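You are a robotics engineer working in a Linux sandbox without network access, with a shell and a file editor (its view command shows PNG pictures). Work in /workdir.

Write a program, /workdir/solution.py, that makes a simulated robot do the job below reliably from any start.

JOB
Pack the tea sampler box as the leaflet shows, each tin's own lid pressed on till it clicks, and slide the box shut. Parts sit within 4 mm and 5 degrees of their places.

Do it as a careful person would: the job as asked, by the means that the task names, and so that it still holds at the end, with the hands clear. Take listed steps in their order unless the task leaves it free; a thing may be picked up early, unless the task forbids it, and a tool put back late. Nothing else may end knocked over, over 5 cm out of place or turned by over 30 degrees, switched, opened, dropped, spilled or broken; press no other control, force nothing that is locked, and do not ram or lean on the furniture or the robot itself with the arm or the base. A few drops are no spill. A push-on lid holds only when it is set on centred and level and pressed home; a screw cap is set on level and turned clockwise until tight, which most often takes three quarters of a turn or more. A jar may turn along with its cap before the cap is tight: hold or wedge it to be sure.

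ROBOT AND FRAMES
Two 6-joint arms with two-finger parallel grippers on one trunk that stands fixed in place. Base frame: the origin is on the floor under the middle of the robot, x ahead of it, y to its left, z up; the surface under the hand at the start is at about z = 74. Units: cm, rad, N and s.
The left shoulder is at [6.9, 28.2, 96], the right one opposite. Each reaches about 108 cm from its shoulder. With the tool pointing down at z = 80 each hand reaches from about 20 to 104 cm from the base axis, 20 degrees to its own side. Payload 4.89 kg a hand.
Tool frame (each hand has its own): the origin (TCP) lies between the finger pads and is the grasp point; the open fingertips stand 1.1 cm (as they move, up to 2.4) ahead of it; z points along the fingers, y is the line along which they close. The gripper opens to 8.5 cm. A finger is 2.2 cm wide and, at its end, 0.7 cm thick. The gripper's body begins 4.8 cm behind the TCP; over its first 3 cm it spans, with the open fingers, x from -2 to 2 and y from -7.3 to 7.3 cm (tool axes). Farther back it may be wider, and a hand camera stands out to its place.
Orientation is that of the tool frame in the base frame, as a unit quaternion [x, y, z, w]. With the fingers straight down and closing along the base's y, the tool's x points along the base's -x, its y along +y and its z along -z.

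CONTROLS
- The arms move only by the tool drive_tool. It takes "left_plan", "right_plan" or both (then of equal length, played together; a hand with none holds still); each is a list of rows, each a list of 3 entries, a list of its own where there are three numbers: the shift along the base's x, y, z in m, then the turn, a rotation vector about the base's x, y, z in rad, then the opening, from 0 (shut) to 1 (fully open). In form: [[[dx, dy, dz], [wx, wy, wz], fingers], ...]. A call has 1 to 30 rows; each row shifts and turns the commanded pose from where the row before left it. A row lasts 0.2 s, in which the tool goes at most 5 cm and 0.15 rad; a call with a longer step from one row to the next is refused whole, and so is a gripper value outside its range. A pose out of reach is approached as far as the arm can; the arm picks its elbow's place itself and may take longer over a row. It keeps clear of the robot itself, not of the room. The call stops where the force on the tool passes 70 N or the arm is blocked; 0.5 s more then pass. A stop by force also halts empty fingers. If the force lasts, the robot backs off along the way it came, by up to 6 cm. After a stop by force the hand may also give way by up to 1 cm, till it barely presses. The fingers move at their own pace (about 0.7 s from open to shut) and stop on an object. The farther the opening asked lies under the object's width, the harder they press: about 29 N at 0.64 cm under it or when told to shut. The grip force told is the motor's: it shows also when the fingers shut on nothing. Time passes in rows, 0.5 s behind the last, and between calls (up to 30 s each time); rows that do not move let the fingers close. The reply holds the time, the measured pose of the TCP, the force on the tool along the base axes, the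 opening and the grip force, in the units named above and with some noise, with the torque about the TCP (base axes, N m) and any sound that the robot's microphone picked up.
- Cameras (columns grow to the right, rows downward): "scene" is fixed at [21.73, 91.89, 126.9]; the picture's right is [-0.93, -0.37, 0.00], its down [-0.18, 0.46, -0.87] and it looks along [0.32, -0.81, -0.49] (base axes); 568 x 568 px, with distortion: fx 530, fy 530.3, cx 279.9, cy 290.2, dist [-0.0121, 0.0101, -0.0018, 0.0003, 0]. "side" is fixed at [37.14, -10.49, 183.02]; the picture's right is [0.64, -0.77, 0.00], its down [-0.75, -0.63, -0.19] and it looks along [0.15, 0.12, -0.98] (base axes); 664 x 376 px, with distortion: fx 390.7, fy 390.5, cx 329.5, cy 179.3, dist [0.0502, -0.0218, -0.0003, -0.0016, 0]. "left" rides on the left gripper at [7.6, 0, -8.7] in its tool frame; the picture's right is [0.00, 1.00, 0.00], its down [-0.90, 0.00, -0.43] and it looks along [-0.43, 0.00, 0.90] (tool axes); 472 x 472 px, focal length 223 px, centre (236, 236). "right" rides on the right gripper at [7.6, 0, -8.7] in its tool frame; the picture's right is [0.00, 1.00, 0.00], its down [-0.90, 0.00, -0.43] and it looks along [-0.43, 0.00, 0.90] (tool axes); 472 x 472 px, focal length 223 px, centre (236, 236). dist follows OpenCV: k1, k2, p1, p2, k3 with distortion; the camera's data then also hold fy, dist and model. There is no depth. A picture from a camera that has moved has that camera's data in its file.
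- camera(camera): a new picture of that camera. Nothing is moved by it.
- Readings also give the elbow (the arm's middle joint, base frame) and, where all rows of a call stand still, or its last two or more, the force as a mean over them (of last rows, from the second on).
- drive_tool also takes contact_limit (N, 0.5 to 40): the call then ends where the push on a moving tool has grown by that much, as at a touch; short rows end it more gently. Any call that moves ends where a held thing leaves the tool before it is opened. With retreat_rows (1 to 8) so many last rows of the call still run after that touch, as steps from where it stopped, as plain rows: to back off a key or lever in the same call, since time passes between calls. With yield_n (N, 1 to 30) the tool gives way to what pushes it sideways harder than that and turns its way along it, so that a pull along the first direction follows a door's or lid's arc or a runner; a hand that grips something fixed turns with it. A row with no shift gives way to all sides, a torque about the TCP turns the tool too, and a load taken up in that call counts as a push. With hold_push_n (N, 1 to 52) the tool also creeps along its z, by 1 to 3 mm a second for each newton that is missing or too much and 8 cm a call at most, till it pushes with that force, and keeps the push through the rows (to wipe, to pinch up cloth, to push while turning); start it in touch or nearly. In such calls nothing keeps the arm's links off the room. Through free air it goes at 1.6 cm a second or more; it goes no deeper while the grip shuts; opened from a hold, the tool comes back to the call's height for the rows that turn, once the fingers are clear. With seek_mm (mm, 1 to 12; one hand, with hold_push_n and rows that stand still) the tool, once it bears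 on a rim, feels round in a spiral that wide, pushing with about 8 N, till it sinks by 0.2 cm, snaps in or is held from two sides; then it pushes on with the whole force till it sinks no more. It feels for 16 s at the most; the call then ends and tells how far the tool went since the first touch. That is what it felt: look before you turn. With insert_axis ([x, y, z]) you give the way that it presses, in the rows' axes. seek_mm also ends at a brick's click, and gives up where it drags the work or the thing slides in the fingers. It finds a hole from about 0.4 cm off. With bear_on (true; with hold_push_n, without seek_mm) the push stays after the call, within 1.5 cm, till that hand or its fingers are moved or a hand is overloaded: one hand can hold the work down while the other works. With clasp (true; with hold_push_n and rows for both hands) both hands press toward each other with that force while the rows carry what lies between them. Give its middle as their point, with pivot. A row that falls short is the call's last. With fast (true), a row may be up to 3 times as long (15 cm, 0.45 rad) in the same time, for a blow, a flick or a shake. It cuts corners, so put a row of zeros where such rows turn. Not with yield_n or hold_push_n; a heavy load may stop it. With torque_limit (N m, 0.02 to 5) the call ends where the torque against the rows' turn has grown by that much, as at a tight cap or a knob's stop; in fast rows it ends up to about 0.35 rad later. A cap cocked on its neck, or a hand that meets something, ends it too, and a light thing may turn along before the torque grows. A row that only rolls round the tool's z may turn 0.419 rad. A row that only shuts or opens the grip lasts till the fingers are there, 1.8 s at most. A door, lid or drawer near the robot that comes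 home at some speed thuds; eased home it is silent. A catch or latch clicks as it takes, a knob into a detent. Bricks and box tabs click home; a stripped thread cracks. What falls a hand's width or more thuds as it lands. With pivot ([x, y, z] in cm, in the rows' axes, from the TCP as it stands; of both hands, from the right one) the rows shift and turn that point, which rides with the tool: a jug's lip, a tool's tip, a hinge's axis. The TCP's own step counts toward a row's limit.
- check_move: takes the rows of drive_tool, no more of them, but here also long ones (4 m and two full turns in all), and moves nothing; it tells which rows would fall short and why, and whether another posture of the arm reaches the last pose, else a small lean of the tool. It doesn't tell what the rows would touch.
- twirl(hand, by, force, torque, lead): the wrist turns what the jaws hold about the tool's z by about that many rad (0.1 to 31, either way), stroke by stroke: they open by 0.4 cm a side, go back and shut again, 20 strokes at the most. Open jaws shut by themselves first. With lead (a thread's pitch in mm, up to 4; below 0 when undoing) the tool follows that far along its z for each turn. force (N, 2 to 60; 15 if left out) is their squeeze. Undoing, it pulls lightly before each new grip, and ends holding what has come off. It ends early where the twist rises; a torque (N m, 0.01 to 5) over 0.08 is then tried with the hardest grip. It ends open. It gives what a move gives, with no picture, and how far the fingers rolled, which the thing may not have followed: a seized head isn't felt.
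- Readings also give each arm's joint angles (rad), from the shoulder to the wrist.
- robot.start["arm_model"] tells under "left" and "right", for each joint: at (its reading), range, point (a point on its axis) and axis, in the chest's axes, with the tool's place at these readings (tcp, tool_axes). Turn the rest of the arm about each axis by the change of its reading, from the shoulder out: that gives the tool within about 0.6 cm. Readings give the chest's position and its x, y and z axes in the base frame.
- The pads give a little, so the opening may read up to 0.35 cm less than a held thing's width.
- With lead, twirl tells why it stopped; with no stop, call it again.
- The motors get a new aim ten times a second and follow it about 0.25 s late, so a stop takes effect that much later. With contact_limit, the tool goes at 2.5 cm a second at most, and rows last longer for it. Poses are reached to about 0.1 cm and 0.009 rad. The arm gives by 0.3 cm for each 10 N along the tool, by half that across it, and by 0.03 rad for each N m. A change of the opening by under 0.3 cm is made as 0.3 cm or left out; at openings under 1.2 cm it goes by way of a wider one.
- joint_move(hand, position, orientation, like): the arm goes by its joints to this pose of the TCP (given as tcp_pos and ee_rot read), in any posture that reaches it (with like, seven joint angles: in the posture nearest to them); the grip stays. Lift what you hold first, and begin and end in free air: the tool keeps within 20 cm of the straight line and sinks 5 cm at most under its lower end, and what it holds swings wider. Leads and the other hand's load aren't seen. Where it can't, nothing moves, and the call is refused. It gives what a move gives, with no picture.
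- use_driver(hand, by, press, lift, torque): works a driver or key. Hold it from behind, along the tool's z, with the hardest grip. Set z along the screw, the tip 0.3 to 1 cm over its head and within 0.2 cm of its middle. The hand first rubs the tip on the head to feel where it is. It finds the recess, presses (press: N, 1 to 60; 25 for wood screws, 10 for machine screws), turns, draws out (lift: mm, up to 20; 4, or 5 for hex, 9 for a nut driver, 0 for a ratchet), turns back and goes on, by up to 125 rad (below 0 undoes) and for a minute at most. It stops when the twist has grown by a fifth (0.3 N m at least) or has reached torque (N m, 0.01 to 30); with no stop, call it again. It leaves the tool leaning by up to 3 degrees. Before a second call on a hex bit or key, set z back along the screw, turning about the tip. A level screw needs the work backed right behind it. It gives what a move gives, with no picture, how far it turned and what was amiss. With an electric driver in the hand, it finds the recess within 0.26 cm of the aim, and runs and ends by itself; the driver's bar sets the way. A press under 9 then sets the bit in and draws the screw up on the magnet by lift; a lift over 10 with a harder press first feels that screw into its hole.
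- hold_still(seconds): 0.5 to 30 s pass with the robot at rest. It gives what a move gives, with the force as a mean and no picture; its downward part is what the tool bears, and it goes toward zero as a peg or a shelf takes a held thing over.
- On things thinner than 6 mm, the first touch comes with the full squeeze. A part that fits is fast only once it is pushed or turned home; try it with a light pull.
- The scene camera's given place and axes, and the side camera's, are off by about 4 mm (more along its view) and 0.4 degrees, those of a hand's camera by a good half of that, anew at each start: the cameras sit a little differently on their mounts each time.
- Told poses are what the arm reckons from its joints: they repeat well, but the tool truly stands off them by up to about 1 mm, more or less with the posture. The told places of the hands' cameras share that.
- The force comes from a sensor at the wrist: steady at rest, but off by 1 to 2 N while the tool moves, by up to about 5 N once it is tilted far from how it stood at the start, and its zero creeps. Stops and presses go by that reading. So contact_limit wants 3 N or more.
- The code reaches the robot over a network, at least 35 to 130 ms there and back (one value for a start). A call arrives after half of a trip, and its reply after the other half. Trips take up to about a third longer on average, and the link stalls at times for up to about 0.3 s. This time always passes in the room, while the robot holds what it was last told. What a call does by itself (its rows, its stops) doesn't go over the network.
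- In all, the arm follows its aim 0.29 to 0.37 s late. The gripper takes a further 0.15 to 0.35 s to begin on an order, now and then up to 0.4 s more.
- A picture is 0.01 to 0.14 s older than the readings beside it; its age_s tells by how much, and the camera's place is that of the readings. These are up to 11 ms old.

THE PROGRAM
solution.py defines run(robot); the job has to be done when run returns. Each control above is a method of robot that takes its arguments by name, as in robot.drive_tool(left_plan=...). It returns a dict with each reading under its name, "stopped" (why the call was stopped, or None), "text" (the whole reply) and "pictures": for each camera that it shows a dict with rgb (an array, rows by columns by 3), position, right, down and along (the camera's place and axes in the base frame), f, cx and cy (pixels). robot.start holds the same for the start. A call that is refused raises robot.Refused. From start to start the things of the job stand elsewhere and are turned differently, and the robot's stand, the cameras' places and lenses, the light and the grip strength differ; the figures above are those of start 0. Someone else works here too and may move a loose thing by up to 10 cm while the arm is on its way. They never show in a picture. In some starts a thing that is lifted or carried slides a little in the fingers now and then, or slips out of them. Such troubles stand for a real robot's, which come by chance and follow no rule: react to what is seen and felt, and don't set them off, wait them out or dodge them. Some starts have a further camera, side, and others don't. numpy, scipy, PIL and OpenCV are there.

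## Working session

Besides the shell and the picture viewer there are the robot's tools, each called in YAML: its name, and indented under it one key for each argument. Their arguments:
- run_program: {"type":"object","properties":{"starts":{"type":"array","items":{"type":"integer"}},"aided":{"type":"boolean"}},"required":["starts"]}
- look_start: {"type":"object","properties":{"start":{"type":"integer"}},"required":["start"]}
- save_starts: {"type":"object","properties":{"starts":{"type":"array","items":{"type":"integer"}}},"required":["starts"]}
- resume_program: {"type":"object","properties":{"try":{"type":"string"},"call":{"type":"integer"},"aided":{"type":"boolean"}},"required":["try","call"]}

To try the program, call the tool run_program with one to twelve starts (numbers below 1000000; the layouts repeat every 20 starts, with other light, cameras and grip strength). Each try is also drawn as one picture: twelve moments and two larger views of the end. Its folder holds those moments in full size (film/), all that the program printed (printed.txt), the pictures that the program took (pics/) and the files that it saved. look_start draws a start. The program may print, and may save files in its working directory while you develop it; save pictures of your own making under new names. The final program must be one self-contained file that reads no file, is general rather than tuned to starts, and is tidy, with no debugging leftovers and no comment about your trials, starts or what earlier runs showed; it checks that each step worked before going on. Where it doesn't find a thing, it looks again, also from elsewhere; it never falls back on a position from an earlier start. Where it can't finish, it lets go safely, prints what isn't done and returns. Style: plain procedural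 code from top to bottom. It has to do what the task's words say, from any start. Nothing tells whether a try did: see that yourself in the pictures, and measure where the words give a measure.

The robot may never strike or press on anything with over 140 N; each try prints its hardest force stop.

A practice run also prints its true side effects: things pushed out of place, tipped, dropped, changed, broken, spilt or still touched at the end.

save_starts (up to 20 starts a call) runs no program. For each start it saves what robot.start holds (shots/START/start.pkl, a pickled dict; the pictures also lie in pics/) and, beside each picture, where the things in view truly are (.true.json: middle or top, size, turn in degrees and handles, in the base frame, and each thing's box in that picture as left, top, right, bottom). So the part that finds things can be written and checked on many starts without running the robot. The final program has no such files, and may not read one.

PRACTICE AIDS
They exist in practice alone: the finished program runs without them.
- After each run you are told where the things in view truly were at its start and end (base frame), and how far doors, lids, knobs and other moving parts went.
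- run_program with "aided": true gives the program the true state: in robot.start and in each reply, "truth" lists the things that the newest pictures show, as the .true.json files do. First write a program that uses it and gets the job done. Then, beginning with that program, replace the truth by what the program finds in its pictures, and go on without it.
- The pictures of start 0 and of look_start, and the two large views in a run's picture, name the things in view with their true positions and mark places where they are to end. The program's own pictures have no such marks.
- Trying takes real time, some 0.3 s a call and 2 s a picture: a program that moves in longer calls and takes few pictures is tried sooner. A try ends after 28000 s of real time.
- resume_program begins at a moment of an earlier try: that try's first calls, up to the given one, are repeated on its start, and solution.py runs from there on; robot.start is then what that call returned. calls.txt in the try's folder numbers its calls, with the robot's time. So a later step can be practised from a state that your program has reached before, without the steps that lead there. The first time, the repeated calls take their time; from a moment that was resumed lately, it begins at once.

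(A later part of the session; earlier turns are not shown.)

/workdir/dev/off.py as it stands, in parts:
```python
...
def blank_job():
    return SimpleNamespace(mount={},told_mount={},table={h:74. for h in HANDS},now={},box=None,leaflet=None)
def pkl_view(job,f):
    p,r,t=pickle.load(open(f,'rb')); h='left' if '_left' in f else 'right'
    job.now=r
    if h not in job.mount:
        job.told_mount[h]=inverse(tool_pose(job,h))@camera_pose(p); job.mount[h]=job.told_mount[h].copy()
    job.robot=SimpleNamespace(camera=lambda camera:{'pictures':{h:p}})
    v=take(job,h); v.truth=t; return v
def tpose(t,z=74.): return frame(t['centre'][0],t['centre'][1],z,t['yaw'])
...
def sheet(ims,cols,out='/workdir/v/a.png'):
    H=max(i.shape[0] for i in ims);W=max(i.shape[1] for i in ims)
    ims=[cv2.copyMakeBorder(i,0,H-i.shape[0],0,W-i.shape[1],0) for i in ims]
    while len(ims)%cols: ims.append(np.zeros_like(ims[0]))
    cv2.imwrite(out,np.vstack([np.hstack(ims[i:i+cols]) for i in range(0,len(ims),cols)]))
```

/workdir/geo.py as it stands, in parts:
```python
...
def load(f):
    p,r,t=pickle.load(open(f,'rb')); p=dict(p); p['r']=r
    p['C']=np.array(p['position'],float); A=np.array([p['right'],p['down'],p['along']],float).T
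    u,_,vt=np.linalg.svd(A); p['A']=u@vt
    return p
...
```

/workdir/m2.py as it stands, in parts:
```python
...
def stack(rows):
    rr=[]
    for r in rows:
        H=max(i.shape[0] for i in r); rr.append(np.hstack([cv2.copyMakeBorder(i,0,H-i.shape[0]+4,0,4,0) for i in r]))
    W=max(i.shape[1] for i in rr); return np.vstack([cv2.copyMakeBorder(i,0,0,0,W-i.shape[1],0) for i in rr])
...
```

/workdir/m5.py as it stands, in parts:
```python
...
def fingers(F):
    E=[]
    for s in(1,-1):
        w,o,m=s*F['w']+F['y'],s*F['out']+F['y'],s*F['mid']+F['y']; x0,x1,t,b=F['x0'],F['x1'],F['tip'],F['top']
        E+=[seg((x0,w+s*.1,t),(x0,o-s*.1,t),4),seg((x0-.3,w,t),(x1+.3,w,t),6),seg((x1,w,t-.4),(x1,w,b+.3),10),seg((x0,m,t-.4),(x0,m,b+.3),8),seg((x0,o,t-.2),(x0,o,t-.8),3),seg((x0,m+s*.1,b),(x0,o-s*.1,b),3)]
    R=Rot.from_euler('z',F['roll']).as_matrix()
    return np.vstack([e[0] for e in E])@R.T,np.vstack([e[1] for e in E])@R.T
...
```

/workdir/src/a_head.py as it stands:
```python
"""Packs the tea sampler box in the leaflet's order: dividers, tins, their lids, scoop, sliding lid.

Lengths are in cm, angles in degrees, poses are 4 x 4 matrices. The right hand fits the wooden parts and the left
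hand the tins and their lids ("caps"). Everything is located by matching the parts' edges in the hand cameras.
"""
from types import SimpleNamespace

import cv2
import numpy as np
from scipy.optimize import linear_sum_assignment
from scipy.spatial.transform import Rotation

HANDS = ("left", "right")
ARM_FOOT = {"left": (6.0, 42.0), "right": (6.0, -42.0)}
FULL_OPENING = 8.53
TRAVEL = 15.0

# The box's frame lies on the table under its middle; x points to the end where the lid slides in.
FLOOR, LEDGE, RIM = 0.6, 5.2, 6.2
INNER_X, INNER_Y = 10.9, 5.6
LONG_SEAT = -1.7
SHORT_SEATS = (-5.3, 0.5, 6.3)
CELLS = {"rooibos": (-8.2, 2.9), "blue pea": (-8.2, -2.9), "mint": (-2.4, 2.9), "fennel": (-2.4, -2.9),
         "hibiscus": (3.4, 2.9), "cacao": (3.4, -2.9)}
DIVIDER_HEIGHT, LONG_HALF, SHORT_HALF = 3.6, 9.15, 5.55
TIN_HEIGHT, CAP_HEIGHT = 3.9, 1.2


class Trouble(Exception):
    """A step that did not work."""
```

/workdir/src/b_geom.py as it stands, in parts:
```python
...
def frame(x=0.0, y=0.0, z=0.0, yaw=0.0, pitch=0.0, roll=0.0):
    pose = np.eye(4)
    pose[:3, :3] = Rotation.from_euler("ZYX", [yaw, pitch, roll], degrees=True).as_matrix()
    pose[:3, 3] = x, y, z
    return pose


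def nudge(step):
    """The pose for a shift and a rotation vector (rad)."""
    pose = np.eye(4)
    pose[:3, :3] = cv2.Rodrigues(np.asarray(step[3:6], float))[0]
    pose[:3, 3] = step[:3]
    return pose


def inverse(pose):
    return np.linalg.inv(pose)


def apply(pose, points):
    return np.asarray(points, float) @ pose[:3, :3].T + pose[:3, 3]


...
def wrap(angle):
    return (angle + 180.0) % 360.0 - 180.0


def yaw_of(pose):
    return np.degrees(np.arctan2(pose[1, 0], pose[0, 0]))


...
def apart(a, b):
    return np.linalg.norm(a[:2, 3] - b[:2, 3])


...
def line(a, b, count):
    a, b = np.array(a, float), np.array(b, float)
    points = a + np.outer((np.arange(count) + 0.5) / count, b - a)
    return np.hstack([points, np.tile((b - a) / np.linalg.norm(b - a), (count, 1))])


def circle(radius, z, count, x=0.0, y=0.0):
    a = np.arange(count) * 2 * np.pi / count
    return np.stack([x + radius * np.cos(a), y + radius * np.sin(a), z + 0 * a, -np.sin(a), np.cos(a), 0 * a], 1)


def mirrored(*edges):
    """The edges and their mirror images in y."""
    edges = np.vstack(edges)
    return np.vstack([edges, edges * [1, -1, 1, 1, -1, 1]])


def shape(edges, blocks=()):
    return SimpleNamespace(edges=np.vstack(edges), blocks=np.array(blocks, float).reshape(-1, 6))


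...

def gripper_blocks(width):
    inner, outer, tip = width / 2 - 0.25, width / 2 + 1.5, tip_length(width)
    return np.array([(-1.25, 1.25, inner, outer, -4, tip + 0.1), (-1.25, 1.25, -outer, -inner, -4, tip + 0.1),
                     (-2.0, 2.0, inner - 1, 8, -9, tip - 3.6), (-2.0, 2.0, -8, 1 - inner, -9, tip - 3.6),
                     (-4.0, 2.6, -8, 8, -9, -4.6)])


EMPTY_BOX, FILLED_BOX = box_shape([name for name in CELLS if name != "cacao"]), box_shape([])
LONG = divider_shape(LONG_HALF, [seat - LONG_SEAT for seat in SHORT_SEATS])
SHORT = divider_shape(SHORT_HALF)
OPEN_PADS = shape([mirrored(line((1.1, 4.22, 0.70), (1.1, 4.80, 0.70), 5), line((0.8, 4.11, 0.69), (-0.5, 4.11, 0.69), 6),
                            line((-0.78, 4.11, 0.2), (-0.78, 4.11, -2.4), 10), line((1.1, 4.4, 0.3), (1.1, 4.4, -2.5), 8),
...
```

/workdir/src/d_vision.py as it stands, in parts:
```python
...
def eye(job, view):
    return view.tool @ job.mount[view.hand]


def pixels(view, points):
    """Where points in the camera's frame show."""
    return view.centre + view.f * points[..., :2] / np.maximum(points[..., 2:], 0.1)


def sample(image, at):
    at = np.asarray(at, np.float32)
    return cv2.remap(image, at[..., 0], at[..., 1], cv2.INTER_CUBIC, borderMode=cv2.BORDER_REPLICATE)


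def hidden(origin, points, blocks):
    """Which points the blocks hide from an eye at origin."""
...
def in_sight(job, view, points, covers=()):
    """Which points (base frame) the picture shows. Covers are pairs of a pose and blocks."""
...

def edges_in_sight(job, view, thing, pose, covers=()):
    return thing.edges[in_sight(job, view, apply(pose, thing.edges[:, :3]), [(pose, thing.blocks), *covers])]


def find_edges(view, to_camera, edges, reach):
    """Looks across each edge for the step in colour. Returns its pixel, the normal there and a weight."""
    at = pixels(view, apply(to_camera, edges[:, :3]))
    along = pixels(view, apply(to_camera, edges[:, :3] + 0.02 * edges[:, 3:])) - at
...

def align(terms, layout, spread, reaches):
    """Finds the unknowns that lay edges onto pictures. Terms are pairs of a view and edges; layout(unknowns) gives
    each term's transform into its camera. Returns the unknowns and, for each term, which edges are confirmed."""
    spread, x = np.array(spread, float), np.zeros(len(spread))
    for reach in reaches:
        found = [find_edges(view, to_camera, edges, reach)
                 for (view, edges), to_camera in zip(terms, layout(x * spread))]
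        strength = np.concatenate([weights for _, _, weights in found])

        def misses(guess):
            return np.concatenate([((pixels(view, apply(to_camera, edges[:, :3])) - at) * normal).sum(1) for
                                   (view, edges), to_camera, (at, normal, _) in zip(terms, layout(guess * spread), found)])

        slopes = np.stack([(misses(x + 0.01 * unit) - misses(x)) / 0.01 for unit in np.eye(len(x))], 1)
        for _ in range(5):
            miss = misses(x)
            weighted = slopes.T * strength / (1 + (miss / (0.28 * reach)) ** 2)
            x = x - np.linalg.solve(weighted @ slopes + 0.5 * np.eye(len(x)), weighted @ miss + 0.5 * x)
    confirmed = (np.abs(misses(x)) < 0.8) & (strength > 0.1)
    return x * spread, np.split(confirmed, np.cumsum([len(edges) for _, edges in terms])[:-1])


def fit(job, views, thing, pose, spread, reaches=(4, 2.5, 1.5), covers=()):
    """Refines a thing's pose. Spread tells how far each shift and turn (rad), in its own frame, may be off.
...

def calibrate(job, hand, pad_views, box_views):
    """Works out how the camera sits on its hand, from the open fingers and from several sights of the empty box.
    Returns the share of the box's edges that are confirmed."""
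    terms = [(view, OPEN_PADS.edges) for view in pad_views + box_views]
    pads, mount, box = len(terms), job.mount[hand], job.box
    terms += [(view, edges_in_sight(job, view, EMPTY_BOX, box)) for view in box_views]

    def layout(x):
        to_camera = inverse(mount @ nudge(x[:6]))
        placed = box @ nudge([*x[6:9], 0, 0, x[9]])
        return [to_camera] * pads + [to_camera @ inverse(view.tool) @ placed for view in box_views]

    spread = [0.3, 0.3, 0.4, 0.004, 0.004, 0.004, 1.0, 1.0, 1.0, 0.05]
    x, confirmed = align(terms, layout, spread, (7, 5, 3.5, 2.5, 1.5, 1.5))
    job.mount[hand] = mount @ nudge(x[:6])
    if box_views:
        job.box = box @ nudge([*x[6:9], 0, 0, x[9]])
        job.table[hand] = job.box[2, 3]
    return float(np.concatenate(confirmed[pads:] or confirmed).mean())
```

View /workdir/v/a.png

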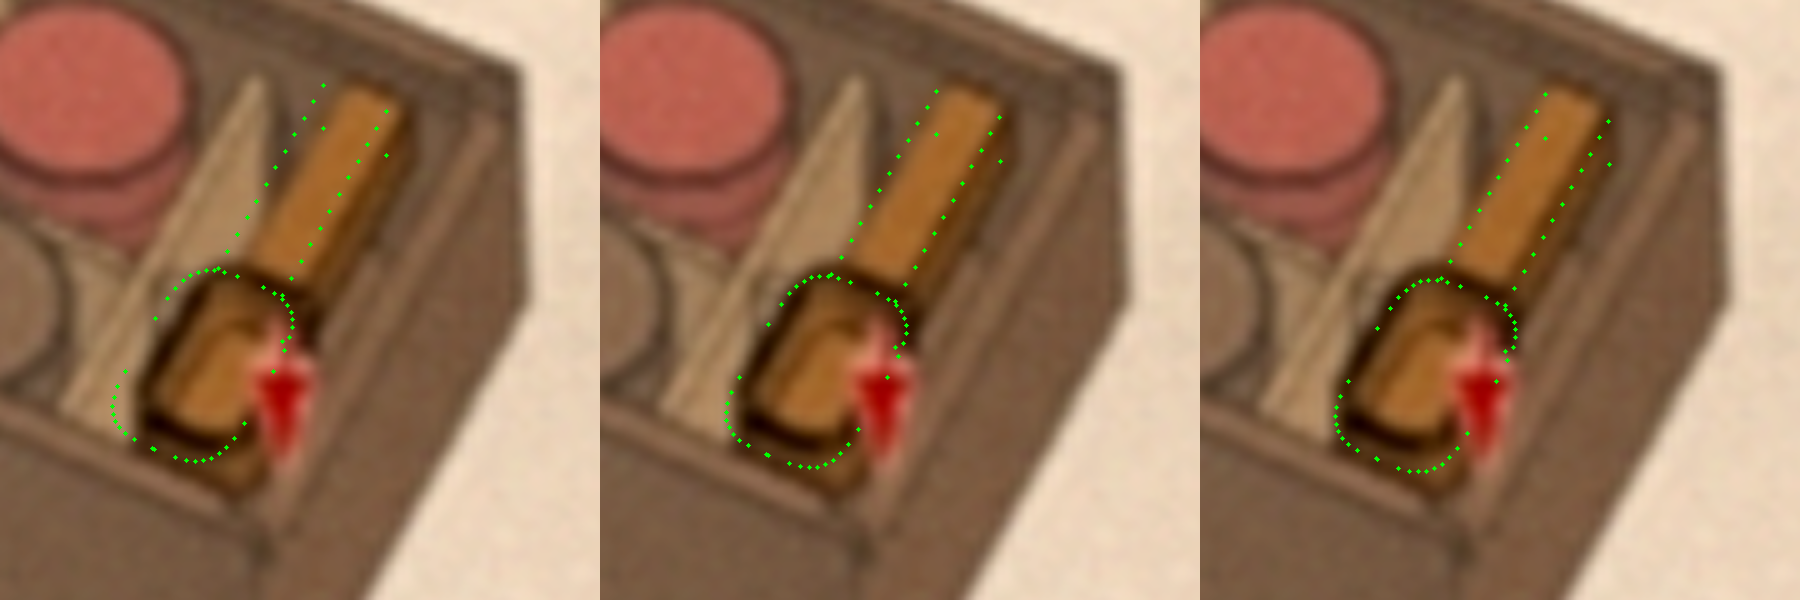

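```bash
cd /workdir
python3 - <<'EOF'
import re
p='/workdir/src/b_geom.py'; s=open(p).read()
s=s.replace('''def shape(edges, blocks=()):
    return SimpleNamespace(edges=np.vstack(edges), blocks=np.array(blocks, float).reshape(-1, 6))
''','''def polygon(corners, z):
    return np.vstack([line((*a, z), (*b, z), max(1, int(2 * np.hypot(b[0] - a[0], b[1] - a[1]))))
                      for a, b in zip(corners, corners[1:] + corners[:1])])


def rectangle(x0, x1, half, z, cut=0.2):
    side = [(x0, half - cut), (x0 + cut, half), (x1 - cut, half), (x1, half - cut)]
    return polygon(side + [(x, -y) for x, y in side[::-1]], z)


def shifted(thing, x, y, z):
    return shape([thing.edges + [x, y, z, 0, 0, 0]], thing.blocks + [x, x, y, y, z, z])


def shape(edges, blocks=(), outline=False):
    """With outline, only edges that are seen against what lies behind the thing count."""
    return SimpleNamespace(edges=np.vstack(edges), blocks=np.array(blocks, float).reshape(-1, 6), outline=outline)
''')
s=s.replace('''def gripper_blocks(width):''','''def rack_shape(count):
    """So many dividers in their rack; the frame lies on the table under the long one."""
    parts = [shifted(SHORT if k else LONG, 0, -4.0 * k, FLOOR) for k in range(4 - count, 4)]
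    return shape([part.edges for part in parts], np.vstack([part.blocks for part in parts]))


def round_blocks(radius, low, high):
    return [(-x, x, -y, y, low, high) for x, y in circle(radius, 0, 24)[1:6, :2]]


def gripper_blocks(width):''')
s=s.replace('''OPEN_PADS =''','''TIN = shape([circle(2.08, TIN_HEIGHT, 40)], round_blocks(2.1, 0, TIN_HEIGHT - 0.1))
CAP = shape([circle(2.42, 1.12, 40), circle(2.42, 0.0, 40)], round_blocks(2.42, 0, 1.12), outline=True)
SCOOP = shape([rectangle(0.3, 4.8, 1.3, 1.8, 0.6), rectangle(0.7, 4.45, 1.0, 1.8, 0.4),
               mirrored(line((-4.6, 0.7, 1.7), (0.1, 0.7, 1.7), 10), line((-4.6, 0.7, 0.7), (0.1, 0.7, 0.7), 10)),
               line((-4.8, -0.5, 1.7), (-4.8, 0.5, 1.7), 3), line((-4.8, -0.5, 0.7), (-4.8, 0.5, 0.7), 3)],
              [(-4.8, 0.3, -0.7, 0.7, 0.7, 1.7), (0.6, 4.5, 1.0, 1.3, 0, 1.8), (0.6, 4.5, -1.3, -1.0, 0, 1.8)])
SLIDER = shape([rectangle(-11.5, 11.5, 5.9, z) for z in (0.0, 0.4)] + [rectangle(-10.4, 6.0, 5.0, z) for z in (0.0, 0.4)]
               + [rectangle(10.2, 11.5, 5.3, 1.75)],
               [(-11.5, 11.5, 5.0, 5.9, 0, 0.4), (-11.5, 11.5, -5.9, -5.0, 0, 0.4), (-11.5, -10.4, -5.9, 5.9, 0, 0.4),
                (6.0, 11.5, -5.9, 5.9, 0, 0.4), (10.2, 11.5, -5.3, 5.3, 0, 1.75)], outline=True)
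OPEN_PADS =''')
open(p,'w').write(s)

p='/workdir/src/d_vision.py'; s=open(p).read()
s=s.replace('''def edges_in_sight(job, view, thing, pose, covers=()):
    return thing.edges[in_sight(job, view, apply(pose, thing.edges[:, :3]), [(pose, thing.blocks), *covers])]
''','''def edges_in_sight(job, view, thing, pose, covers=()):
    points = thing.edges[:, :3]
    seen = in_sight(job, view, apply(pose, points), [(pose, thing.blocks), *covers])
    if thing.outline:
        seen &= ~hidden(2 * points - apply(inverse(pose), eye(job, view)[:3, 3]), points, thing.blocks)
    return thing.edges[seen]
''')
s=s.replace('''def align(terms, layout, spread, reaches):''','''def align(terms, layout, spread, reaches, guess=0.0):''')
s=s.replace('''    spread, x = np.array(spread, float), np.zeros(len(spread))
''','''    spread = np.array(spread, float)
    x = np.zeros(len(spread)) + guess
''')
s=s.replace("def misses(guess):","def misses(trial):").replace("layout(guess * spread), found","layout(trial * spread), found")
i=s.index('def calibrate(')
s=s[:i]+'''def calibrate_on_fingers(job, hand, views):
    """Works out how the camera sits on its hand from the open fingers."""
    terms, mount = [(view, OPEN_PADS.edges) for view in views], job.told_mount[hand]
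    trials = [align(terms, lambda x: [inverse(mount @ nudge(x))] * len(terms), MOUNT_SPREAD, (5, 3.5, 2.5, 1.5),
                    [a, b, 0, 0, 0, 0]) for a in (0, -1, 1) for b in (0, -1, 1)]
    job.mount[hand] = mount @ nudge(max(trials, key=lambda trial: np.mean(trial[1]))[0])


def calibrate_on_box(job, hand, views):
    """Refines that with several sights of the empty box. Returns the share of its edges that are confirmed."""
    mount, box = job.mount[hand], job.box
    terms = [(view, OPEN_PADS.edges) for view in views] * 2
    terms += [(view, edges_in_sight(job, view, EMPTY_BOX, box)) for view in views]

    def layout(x):
        to_camera = inverse(mount @ nudge(x[:6]))
        placed = box @ nudge([*x[6:9], 0, 0, x[9]])
        return [to_camera] * 2 * len(views) + [to_camera @ inverse(view.tool) @ placed for view in views]

    x, confirmed = align(terms, layout, MOUNT_SPREAD + [1.0, 1.0, 1.0, 0.05], (4, 2.5, 1.5, 1.5))
    job.mount[hand], job.box = mount @ nudge(x[:6]), box @ nudge([*x[6:9], 0, 0, x[9]])
    job.table[hand] = job.box[2, 3]
    return float(np.concatenate(confirmed[-len(views):]).mean())


'''
open(p,'w').write(s)
p='/workdir/src/a_head.py'; s=open(p).read()
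s=s.replace("TRAVEL = 15.0\n","TRAVEL = 15.0\nMOUNT_SPREAD = [0.3, 0.3, 0.4, 0.004, 0.004, 0.004]\n")
open(p,'w').write(s)
EOF
cat > src/e_search.py <<'EOF'
# ---------------------------------------------------------------- finding things

def from_above(job, view, xs, ys, z):
    """The picture laid onto a level grid at height z, and where on it the view is clear."""
    camera = eye(job, view)
    points = apply(inverse(camera), np.stack(np.broadcast_arrays(xs[:, None], ys[None, :], z), -1))
    at = pixels(view, points).astype(np.float32)
    coarse = np.stack(np.meshgrid(*[np.arange(0, len(view.rgb), 4.0)] * 2), -1)
    rays = np.dstack([(coarse - view.centre) / view.f, np.ones(coarse.shape[:2])])
    clear = in_sight(job, view, apply(camera, 30 * rays.reshape(-1, 3))).reshape(coarse.shape[:2])
    blur = 0.4 * view.f * (xs[1] - xs[0]) / (camera[2, 3] - z)
    return (sample(cv2.GaussianBlur(view.rgb, (0, 0), blur), at),
            cv2.remap(np.uint8(clear), at[..., 0] / 4, at[..., 1] / 4, cv2.INTER_NEAREST))


def edge_map(job, views, xs, ys, z):
    """The edges at height z on which the views agree, as complex numbers with twice the edge's direction."""
    total, count = 0, 0
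    for view in views:
        image, clear = from_above(job, view, xs, ys, z)
        along_x, along_y = np.gradient(image, axis=(0, 1))
        field = -((along_x + 1j * along_y) ** 2).sum(2)
        total, count = total + clear * field / (np.abs(field) + 60), count + clear
    return gaussian_filter(total / (count + 0.2), 1.0).astype(np.complex64)


def search(job, views, thing, area, count, turn=360.0):
    """The likeliest poses of a thing that stands on the table within an area (x0, x1, y0, y1), with their scores."""
    table = job.table[views[0].hand]
    edges = thing.edges[(np.abs(thing.edges[:, 5]) < 0.5) & (thing.edges[:, 2] > 0.2)]
    edges = edges[::1 + len(edges) // 120]
    places, ways, levels = edges[:, 0] + 1j * edges[:, 1], edges[:, 3] + 1j * edges[:, 4], np.round(2 * edges[:, 2]) / 2
    pad = int(4 * np.abs(places).max()) + 2
    xs, ys = (np.arange(low - pad / 4, high + pad / 4, 0.25) for low, high in (area[:2], area[2:]))
    maps = {level: edge_map(job, views, xs, ys, table + edges[levels == level, 2].mean()) for level in set(levels)}
    yaws = np.linspace(0, turn, max(1, int(np.radians(turn) * pad / 3)), endpoint=False)
    scores = []
    for spin in np.exp(1j * np.radians(yaws)):
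        cells = np.round(4 * np.c_[(spin * places).real, (spin * places).imag]).astype(int)
        scores.append(sum((maps[level][pad + i:i - pad:2, pad + j:j - pad:2] * np.complex64(np.conj(spin * way) ** 2)).real
                          for (i, j), way, level in zip(cells, ways, levels)) / len(edges))
    scores = np.array(scores)
    peaks = np.argwhere((scores == maximum_filter(scores, (7, 9, 9), mode=("wrap", "nearest", "nearest"))) & (scores > 0.05))
    peaks = sorted(peaks, key=lambda peak: -scores[tuple(peak)])[:count]
    return [(frame(xs[pad + 2 * i], ys[pad + 2 * j], table, yaws[k]), scores[k, i, j]) for k, i, j in peaks]


EOF
sed -i 's/^from scipy.optimize import linear_sum_assignment/from scipy.ndimage import gaussian_filter, maximum_filter\nfrom scipy.optimize import linear_sum_assignment/' src/a_head.py
cat >> dev/off.py <<'EOF'
def survey_views(d):
    job=blank_job(); V=[pkl_view(job,f'{d}/ov_{h}{k}.pkl') for h in HANDS for k in range(3)]
    for h in HANDS: calibrate_on_fingers(job,h,[v for v in V if v.hand==h])
    T={}
    for v in V:
        for t in v.truth: T[(t['name'],tuple(t['centre']))]=t
    return job,V,list(T.values())
DIRS=sorted(glob.glob('/workdir/runs/00[456]_start*'),key=lambda d:d[-2:])
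np.set_printoptions(linewidth=200,precision=3,suppress=True)
EOF
cat > t4.py <<'EOF'
exec(open('dev/off.py').read())
import time
AREA=(25,100,-52,62)
for d in DIRS[int(sys.argv[1])::2]:
    t0=time.process_time(); job,V,T=survey_views(d); out=[d[-2:],'%.1f'%(time.process_time()-t0)]
    for name,th,dy in (('sampler box',EMPTY_BOX,0),('long divider',rack_shape(4),0),('sliding lid',SLIDER,0),('caddy scoop',SCOOP,-90)):
        t=tpose([t for t in T if t['name']==name][0])@frame(yaw=dy)
        t0=time.process_time(); c=search(job,V,th,AREA,5); t1=time.process_time()-t0
        f=[fit(job,V,th,p,[.5,.5,.1,0,0,.05],(3,2,1.5)) for p,s in c]
        ok=[apart(p,t)<.5 and abs(wrap(yaw_of(p)-yaw_of(t)))<4 for p,s in f]
        out.append('| '+' '.join(('*' if o else '')+'%.2f/%.2f'%(s,q) for (_,s),(_,q),o in list(zip(c,f,ok))[:3])+' %.1fs'%t1)
    print(*out,flush=True)
EOF
(python3 t4.py 0 > v/o0.txt 2>&1 & python3 t4.py 1 > v/o1.txt 2>&1; wait; sort v/o0.txt v/o1.txt)
```

```text
20 0.2 | *0.59/0.89 0.35/0.54 0.35/0.66 1.2s | *0.48/0.97 0.36/0.64 0.35/0.71 0.9s | *0.63/0.95 0.54/0.77 0.40/0.73 1.0s | *0.53/0.71 0.43/0.42 0.41/0.60 0.6s
21 0.2 | *0.48/0.76 0.37/0.57 0.29/0.57 1.2s | *0.46/0.93 0.36/0.76 0.35/0.68 0.9s | *0.68/0.83 0.52/0.72 0.32/0.57 0.9s | *0.57/0.62 0.41/0.51 0.40/0.50 0.6s
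22 0.2 | *0.51/0.75 0.37/0.59 0.35/0.56 1.2s | *0.46/0.87 0.35/0.68 0.34/0.66 0.9s | *0.64/0.94 0.53/0.77 0.43/0.72 1.0s | *0.58/0.66 0.44/0.43 0.41/0.46 0.6s
23 0.1 | *0.59/0.92 0.46/0.67 0.40/0.65 1.1s | *0.44/0.94 0.34/0.75 0.32/0.80 0.9s | *0.61/0.95 0.50/0.72 0.44/0.77 0.9s | *0.61/0.71 0.42/0.67 0.40/0.62 0.6s
24 0.1 | *0.55/0.85 0.36/0.57 0.33/0.62 1.0s | *0.48/0.95 0.36/0.68 0.34/0.73 0.9s | *0.64/0.82 0.53/0.67 0.43/0.60 0.9s | *0.56/0.61 0.49/0.57 0.45/0.53 0.6s
25 0.1 | *0.60/0.94 0.41/0.61 0.36/0.71 1.0s | *0.47/0.97 0.35/0.69 0.35/0.67 0.8s | *0.62/0.98 0.48/0.81 0.39/0.80 0.9s | *0.55/0.69 0.42/0.51 0.41/0.49 0.6s
26 0.1 | *0.50/0.80 0.31/0.54 0.30/0.55 1.0s | *0.52/0.94 0.37/0.72 0.36/0.75 0.9s | *0.67/0.90 0.56/0.73 0.44/0.72 0.9s | *0.56/0.70 0.43/0.58 0.42/0.72 0.6s
27 0.1 | *0.61/0.93 0.39/0.67 0.37/0.67 1.0s | *0.47/0.98 0.35/0.53 0.33/0.67 0.9s | *0.62/0.99 0.50/0.82 0.37/0.82 0.8s | *0.58/0.66 0.40/0.54 0.40/0.41 0.6s
28 0.1 | *0.48/0.83 0.33/0.48 0.28/0.62 1.1s | *0.45/0.93 0.35/0.77 0.35/0.71 0.8s | *0.63/0.76 0.51/0.66 0.42/0.54 0.8s | *0.59/0.75 0.44/0.49 0.43/0.72 0.6s
29 0.1 | *0.55/0.94 0.36/0.64 0.35/0.65 1.1s | *0.45/0.96 0.35/0.78 0.34/0.71 0.9s | *0.68/0.98 0.56/0.70 0.43/0.73 0.8s | *0.53/0.66 0.41/0.56 0.40/0.49 0.6s
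30 0.2 | *0.55/0.90 0.35/0.62 0.33/0.65 1.1s | *0.49/0.93 0.36/0.67 0.36/0.74 0.8s | *0.70/1.00 0.57/0.79 0.44/0.82 0.9s | *0.59/0.79 0.42/0.40 0.41/0.46 0.7s
31 0.1 | *0.55/0.92 0.42/0.67 0.33/0.64 1.2s | *0.46/0.95 0.36/0.71 0.34/0.50 0.9s | *0.67/0.97 0.50/0.73 0.40/0.72 0.9s | *0.61/0.67 0.39/0.49 0.37/0.48 0.7s
32 0.1 | *0.58/0.91 0.38/0.64 0.35/0.66 1.0s | *0.52/0.96 0.37/0.58 0.37/0.63 0.9s | *0.66/0.95 0.52/0.72 0.42/0.74 1.0s | *0.54/0.68 0.41/0.43 0.40/0.58 0.6s
33 0.2 | *0.57/0.85 0.38/0.56 0.33/0.63 1.0s | *0.50/0.91 0.38/0.67 0.37/0.56 0.8s | *0.67/0.99 0.57/0.82 0.44/0.79 0.9s | *0.58/0.67 0.41/0.66 0.40/0.58 0.6s
34 0.1 | *0.56/0.89 0.42/0.68 0.38/0.64 1.1s | *0.46/0.93 0.38/0.72 0.35/0.49 1.0s | *0.66/0.98 0.55/0.82 0.41/0.78 0.9s | *0.53/0.70 0.40/0.42 0.40/0.42 0.7s
35 0.1 | *0.62/0.92 0.44/0.54 0.37/0.65 1.1s | *0.49/0.91 0.38/0.67 0.36/0.74 0.9s | *0.65/0.96 0.58/0.76 0.42/0.76 0.9s | *0.62/0.70 0.46/0.41 0.43/0.56 0.6s
36 0.1 | *0.61/0.92 0.41/0.62 0.38/0.67 1.1s | *0.45/0.95 0.36/0.77 0.36/0.75 0.9s | *0.72/0.99 0.59/0.78 0.47/0.81 0.9s | *0.61/0.63 0.40/0.51 0.40/0.47 0.6s
37 0.2 | *0.60/0.82 0.35/0.43 0.34/0.57 1.1s | *0.45/0.95 0.35/0.79 0.34/0.70 1.0s | *0.61/0.89 0.49/0.74 0.38/0.70 0.9s | *0.55/0.76 0.46/0.69 0.43/0.76 0.7s
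38 0.2 | *0.54/0.91 0.34/0.61 0.32/0.62 1.2s | *0.52/0.97 0.39/0.78 0.37/0.62 0.9s | *0.63/1.00 0.56/0.73 0.44/0.79 0.9s | *0.57/0.72 0.44/0.65 0.43/0.65 0.6s
39 0.2 | *0.62/0.93 0.38/0.67 0.36/0.65 1.1s | *0.51/0.96 0.37/0.70 0.36/0.73 0.9s | *0.73/1.00 0.55/0.78 0.45/0.80 0.9s | *0.57/0.69 0.45/0.46 0.44/0.48 0.6s
```

```bash
cd /workdir && cat > t5.py <<'EOF'
exec(open('dev/off.py').read())
AREA=(25,100,-52,62)
def colours(job,view,pts):
    seen=in_sight(job,view,pts)
    if seen.mean()<.9: return None
    return sample(view.rgb,pixels(view,apply(inverse(eye(job,view)),pts))[None])[0]
R=[]
for d in DIRS[int(sys.argv[1])::2]:
    job,V,T=survey_views(d)
    box=tpose([t for t in T if t['name']=='sampler box'][0])
    grid=np.array([(x,y,74.) for x in range(45,75,2) for y in range(-35,36,2)])
    grey={}
    for h in HANDS:
        grey[h]=[np.median(sample(v.rgb,pixels(v,apply(inverse(eye(job,v)),grid[in_sight(job,v,grid)]))[None])[0],0) for v in V if v.hand==h]
    for kind,th in (('tin',TIN),('lid',CAP)):
        for p,s in search(job,V,th,AREA,30,0):
            q=apply(inverse(box),p[:3,3])
            if abs(q[0])<12 and abs(q[1])<7: continue
            near=[t['name'] for t in T if np.hypot(*(p[:2,3]-t['centre'][:2]))<1.2]
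            p2,sup=fit(job,V,th,p,[.5,.5,0,0,0,0],(3,2,1.5))
            cs=[]
            for v in V:
                pts=np.vstack([circle(r,3.4 if kind=='tin' else 1.2,n)[:,:3] for r,n in ((.5,6),(1.0,12),(1.4,16))]) 
                c=colours(job,v,apply(p2,pts))
                if c is not None:
                    to=eye(job,v)[:3,3]-p2[:3,3]; a=np.arctan2(to[1],to[0])+np.radians([-30,-15,0,15,30])
                    b=colours(job,v,apply(p2,np.c_[2.3*np.cos(a),2.3*np.sin(a),2.6+0*a]))
                    cs.append((np.degrees(np.arctan2(np.hypot(*to[:2]),to[2])),np.linalg.norm(to),np.median(c,0)/np.mean(grey[v.hand],0),None if b is None else b.mean(0)/np.mean(grey[v.hand],0)))
            R.append((d[-2:],kind,near[0] if near else '-',s,sup,p2[:2,3],cs,grey))
pickle.dump(R,open(f'v/round{sys.argv[1]}.pkl','wb'))
EOF
(python3 t5.py 0 & python3 t5.py 1; wait); cat > t6.py <<'EOF'
import pickle,numpy as np
np.set_printoptions(linewidth=200,precision=2,suppress=True)
R=pickle.load(open('v/round0.pkl','rb'))+pickle.load(open('v/round1.pkl','rb'))
for d in ('20','21','28'):
  for k in ('tin','lid'):
    print(d,k,' '.join('%s:%.2f/%.2f'%(r[2].replace(' ','')[:3]+r[2][-1],r[3],r[4]) for r in R if r[0]==d and r[1]==k)[:330])
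  print([r[7] for r in R if r[0]==d][0])
for k in ('tin','lid'):
  for n in sorted({r[2] for r in R if r[2].endswith(k)}):
    X=[r for r in R if r[1]==k and r[2]==n]
    if not X: continue
    C=np.array([np.median([c[2] for c in r[6]],0) for r in X]); L=np.log(C+.03); F=np.c_[L[:,0]-L[:,1],L[:,2]-L[:,1],L.mean(1)]
    print(n,len(X),'score',np.min([r[3] for r in X]).round(2),np.mean([r[3] for r in X]).round(2),'sup',np.min([r[4] for r in X]).round(2),C.mean(0),F.mean(0),F.std(0))
EOF
python3 t6.py
```

```text
20 tin hibn:0.58/0.47 cacn:0.58/0.50 --:0.56/0.50 roon:0.56/0.60 --:0.54/0.51 minn:0.51/0.62 --:0.51/0.72 --:0.50/0.50 mind:0.50/0.57 blun:0.49/0.66 fenn:0.45/0.72 --:0.42/0.51 --:0.30/0.45 --:0.30/0.45 --:0.29/0.51 --:0.28/0.46 --:0.28/0.46 --:0.28/0.59 --:0.27/0.47 --:0.23/0.38 --:0.23/0.48 --:0.22/0.39 --:0.22/0.55 --:0.21/0.33 --:0
20 lid hibd:0.76/0.94 --:0.75/0.90 rood:0.72/0.93 --:0.71/0.95 --:0.69/0.72 mind:0.65/0.88 --:0.46/0.56 roon:0.45/0.62 fenn:0.39/0.59 hibn:0.38/0.58 blun:0.31/0.50 --:0.27/0.43 minn:0.27/0.60 --:0.23/0.41 --:0.23/0.40 --:0.22/0.44 --:0.22/0.40 --:0.21/0.26 --:0.21/0.34 --:0.20/0.29 --:0.19/0.13 --:0.19/0.46 --:0.18/0.36 --:0.18/0.27 --
{'left': [array([120.56, 119.37, 114.86], dtype=float32), array([120.37, 119.78, 113.29], dtype=float32), array([95.01, 82.49, 70.27], dtype=float32)], 'right': [array([132.86, 130.34, 120.92], dtype=float32), array([145.8 , 142.53, 129.98], dtype=float32), array([121.57, 115.38, 106.61], dtype=float32)]}
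21 tin hibn:0.67/0.65 roon:0.61/0.62 cacn:0.59/0.54 minn:0.58/0.53 rood:0.55/0.49 --:0.51/0.54 blun:0.49/0.61 fenn:0.48/0.61 hibd:0.32/0.38 --:0.29/0.47 --:0.29/0.45 --:0.27/0.36 --:0.27/0.43 --:0.26/0.42 --:0.25/0.44 --:0.23/0.29 --:0.23/0.38 --:0.23/0.38 --:0.22/0.59 --:0.22/0.35 --:0.21/0.38 --:0.21/0.42 --:0.21/0.36 --:0.21/0.48 --
21 lid hibd:0.78/0.75 --:0.75/0.78 rood:0.73/0.66 --:0.72/0.70 --:0.61/0.71 mind:0.54/0.69 minn:0.42/0.66 fenn:0.34/0.38 --:0.30/0.44 --:0.29/0.39 --:0.29/0.60 --:0.29/0.39 --:0.26/0.64 --:0.25/0.39 --:0.24/0.37 --:0.23/0.24 --:0.23/0.22 --:0.22/0.31 --:0.21/0.29 --:0.21/0.36 --:0.21/0.31 --:0.21/0.26 --:0.20/0.21 --:0.20/0.26 --:0.19/
{'left': [array([141.76, 142.76, 137.13], dtype=float32), array([143.51, 145.83, 139.81], dtype=float32), array([145.2 , 148.09, 142.49], dtype=float32)], 'right': [array([127.1 , 128.87, 121.74], dtype=float32), array([133.38, 132.11, 124.13], dtype=float32), array([107.14, 109.08, 100.78], dtype=float32)]}
28 tin --:0.59/0.45 minn:0.58/0.79 cacn:0.58/0.84 blun:0.58/0.60 hibn:0.57/0.69 hibd:0.55/0.59 fenn:0.53/0.73 roon:0.48/0.70 --:0.46/0.50 --:0.41/0.70 mind:0.41/0.48 --:0.35/0.35 --:0.31/0.50 --:0.31/0.40 --:0.31/0.49 --:0.29/0.45 --:0.27/0.53 --:0.27/0.46 --:0.24/0.38 --:0.23/0.41 --:0.22/0.25 --:0.22/0.25 --:0.22/0.33 --:0.22/0.30 --
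28 lid --:0.76/0.77 hibd:0.73/0.95 --:0.72/0.75 rood:0.69/0.93 mind:0.65/0.93 --:0.65/0.79 cacn:0.44/0.50 roon:0.42/0.60 --:0.34/0.58 fenn:0.33/0.48 blun:0.32/0.49 --:0.31/0.36 hibn:0.30/0.52 --:0.28/0.28 --:0.25/0.31 --:0.25/0.51 --:0.23/0.38 --:0.23/0.33 --:0.23/0.39 --:0.22/0.30 --:0.22/0.39 --:0.22/0.36 --:0.21/0.29 --:0.20/0.38 --
{'left': [array([120.96, 117.22, 106.8 ], dtype=float32), array([116.66, 113.56, 104.12], dtype=float32), array([111.  , 109.04, 100.28], dtype=float32)], 'right': [array([123.96, 119.04, 106.72], dtype=float32), array([115.08, 109.82,  98.62], dtype=float32), array([103.6 ,  96.72,  85.68], dtype=float32)]}
blue pea tin 20 score 0.49 0.57 sup 0.46 [0.53 0.54 0.61] [-0.03  0.12 -0.54] [0.02 0.04 0.11]
cacao tin 20 score 0.51 0.59 sup 0.48 [0.47 0.37 0.34] [ 0.21 -0.09 -0.87] [0.02 0.02 0.08]
fennel tin 20 score 0.43 0.51 sup 0.57 [0.76 0.74 0.52] [ 0.03 -0.34 -0.37] [0.01 0.02 0.08]
hibiscus tin 20 score 0.44 0.62 sup 0.46 [0.5  0.32 0.36] [ 0.42  0.13 -0.89] [0.02 0.02 0.12]
mint tin 20 score 0.44 0.56 sup 0.45 [0.51 0.56 0.39] [-0.09 -0.34 -0.68] [0.02 0.02 0.14]
rooibos tin 20 score 0.48 0.6 sup 0.4 [0.6  0.36 0.29] [ 0.48 -0.21 -0.86] [0.03 0.02 0.08]
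hibiscus lid 20 score 0.66 0.74 sup 0.5 [1.33 0.61 0.6 ] [ 0.8  -0.03 -0.25] [0.23 0.05 0.25]
mint lid 20 score 0.54 0.67 sup 0.34 [0.8  1.19 0.87] [-0.41 -0.32 -0.06] [0.09 0.11 0.23]
rooibos lid 20 score 0.69 0.75 sup 0.66 [1.46 0.86 0.41] [ 0.52 -0.74 -0.2 ] [0.05 0.18 0.14]
```

```bash
cd /workdir && cat > t7.py <<'EOF'
exec(open('dev/off.py').read())
R=pickle.load(open('v/round0.pkl','rb'))+pickle.load(open('v/round1.pkl','rb'))
F=[]
for r in R:
    if r[1]=='lid' and r[3]>.5:
        L=np.log(np.array([c[2] for c in r[6]])+.03); f=np.c_[L[:,0]-L[:,1],L[:,2]-L[:,1],L.mean(1)]
        F.append((r[0],r[2],f[np.hypot(f[:,0],f[:,1]).argmax()],r[3]))
print(len(F))
from scipy.cluster.vq import kmeans2
X=np.array([f[2] for f in F]); c,l=kmeans2(X,np.array([[.9,0,-.3],[-.5,-.4,-.1],[.5,-.8,-.2],[-.5,.5,-.3],[.1,-1,0],[.3,-.2,-.6]]),minit='matrix')
for k in range(6): print((l==k).sum(),c[k],X[l==k].std(0),X[l==k].min(0),X[l==k].max(0),min(f[3] for f,m in zip(F,l) if m==k).round(2))
job,V,T=survey_views(DIRS[0])
xs,ys=np.arange(25,110,.125),np.arange(-52,62,.125)
ims=[]
for v in (V[2],V[5]):
    im,cl=from_above(job,v,xs,ys,74.); im=np.clip(im*cl[...,None],0,255).astype(np.uint8)[::-1,::-1,::-1].copy()
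    for x in range(30,110,10):
        for y in range(-50,61,10): cv2.drawMarker(im,(int((62-y)*8),int((110-x)*8)),(0,0,255),0,6)
    ims.append(im)
sheet(ims,2); print([eye(job,v)[:3,3] for v in (V[2],V[5])])
EOF
python3 t7.py
```

```text
139
20 [ 0.895 -0.049 -0.334] [0.195 0.053 0.222] [ 0.417 -0.127 -0.688] [1.104 0.11  0.231] 0.66
22 [-0.411 -0.35  -0.086] [0.172 0.136 0.269] [-0.583 -0.494 -0.475] [ 0.089 -0.015  0.652] 0.53
20 [ 0.552 -0.913 -0.297] [0.029 0.097 0.089] [ 0.488 -1.012 -0.465] [ 0.599 -0.702 -0.014] 0.69
20 [-0.499  0.539 -0.244] [0.051 0.028 0.114] [-0.571  0.479 -0.486] [-0.38   0.587 -0.049] 0.66
19 [ 0.142 -1.265 -0.079] [0.023 0.121 0.125] [ 0.086 -1.466 -0.32 ] [ 0.171 -0.904  0.116] 0.72
38 [ 0.289 -0.146 -0.673] [0.158 0.178 0.231] [-0.082 -0.35  -1.177] [ 0.503  0.282 -0.322] 0.5
[array([ 70.4  ,  27.079, 118.514]), array([ 70.614, -22.018, 118.281])]
```

View /workdir/v/a.png

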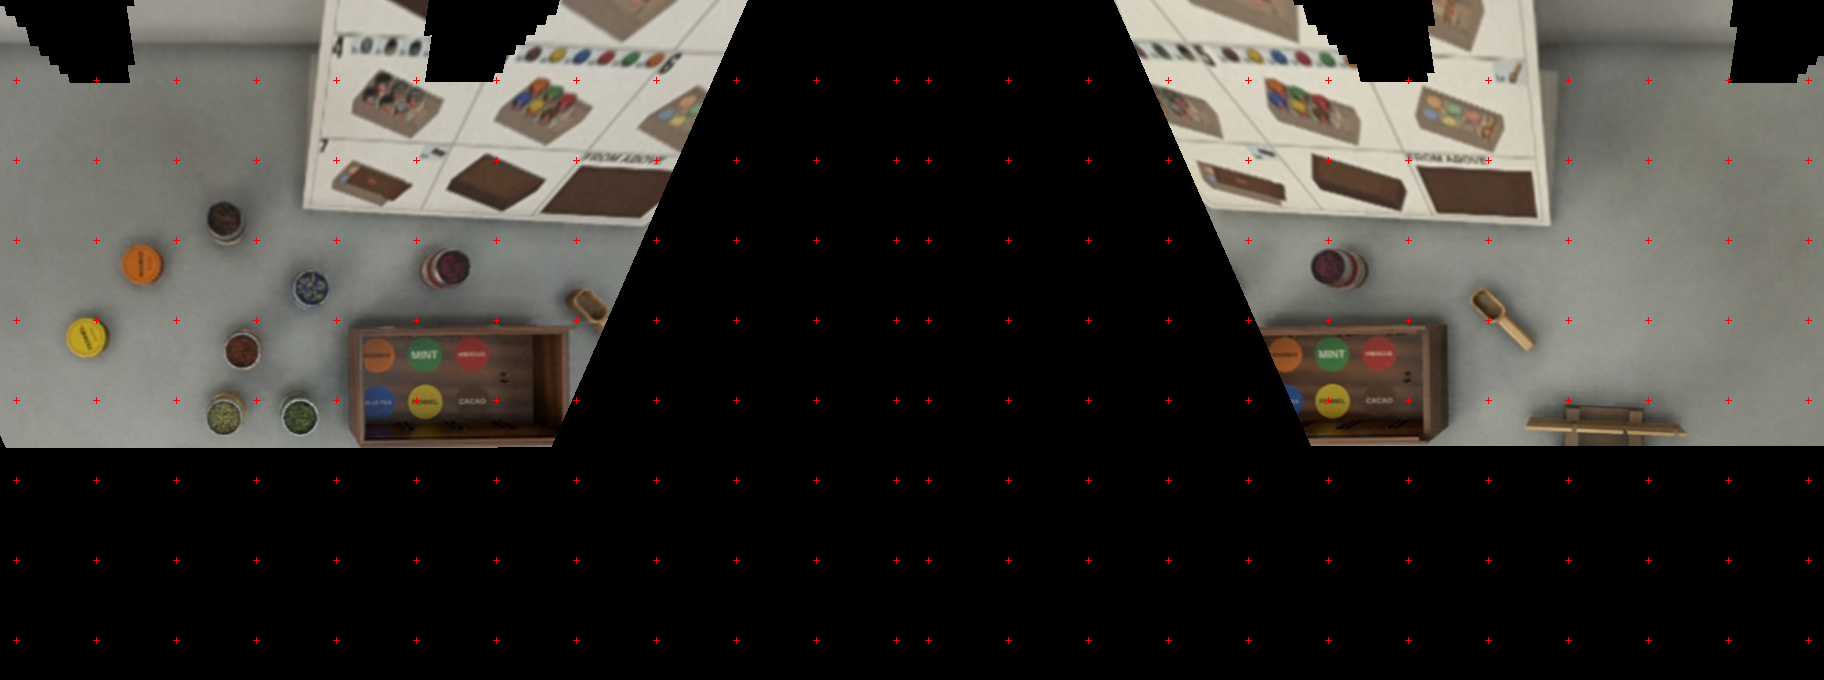

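```bash
cd /workdir && cat > t7.py <<'EOF'
exec(open('dev/off.py').read())
R=pickle.load(open('v/round0.pkl','rb'))+pickle.load(open('v/round1.pkl','rb'))
import matplotlib; matplotlib.use('Agg'); import matplotlib.pyplot as plt
fig,ax=plt.subplots(1,2,figsize=(16,8))
for r in R:
    if r[1]=='lid' and r[3]>.5 and not r[2].endswith('tin'):
        C=np.array([c[2] for c in r[6]]); L=C**2.2
        k=C.min(1).argmin()
        ax[0].scatter(L[:,0]-L[:,1],L[:,2]-L[:,1],c=np.clip(C*.5,0,1),s=14)
        ax[1].scatter([C[k,0]-C[k,1]],[C[k,2]-C[k,1]],c=np.clip(C[k:k+1]*.5,0,1),s=40,edgecolors='k')
        if C[k].min()>.8: print(r[0],r[2],r[5],[(round(c[0]),c[2].round(2).tolist()) for c in r[6]])
plt.tight_layout(); plt.savefig('v/a.png',dpi=80)
# leaflet
job,V,T=survey_views(DIRS[0])
for lean in (40,45,50,55,60,65,70):
    a=np.radians(lean); top=(20*np.cos(a),20.9,20*np.sin(a))
    th=shape([line((0,-20.5,.1),(0,20.5,.1),60),mirrored(line((0,20.9,.1),top,40))])
    p,s=fit(job,V,th,frame(83,3.1,74,-2.8),[.5,.5,0,0,0,.02],(4,2.5,1.5)); print(lean,round(s,2),p[:3,3],yaw_of(p))
EOF
python3 t7.py
```

```text
Traceback (most recent call last):
  File "/workdir/t7.py", line 3, in <module>
    import matplotlib; matplotlib.use('Agg'); import matplotlib.pyplot as plt
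    ^^^^^^^^^^^^^^^^^
ModuleNotFoundError: No module named 'matplotlib'
```

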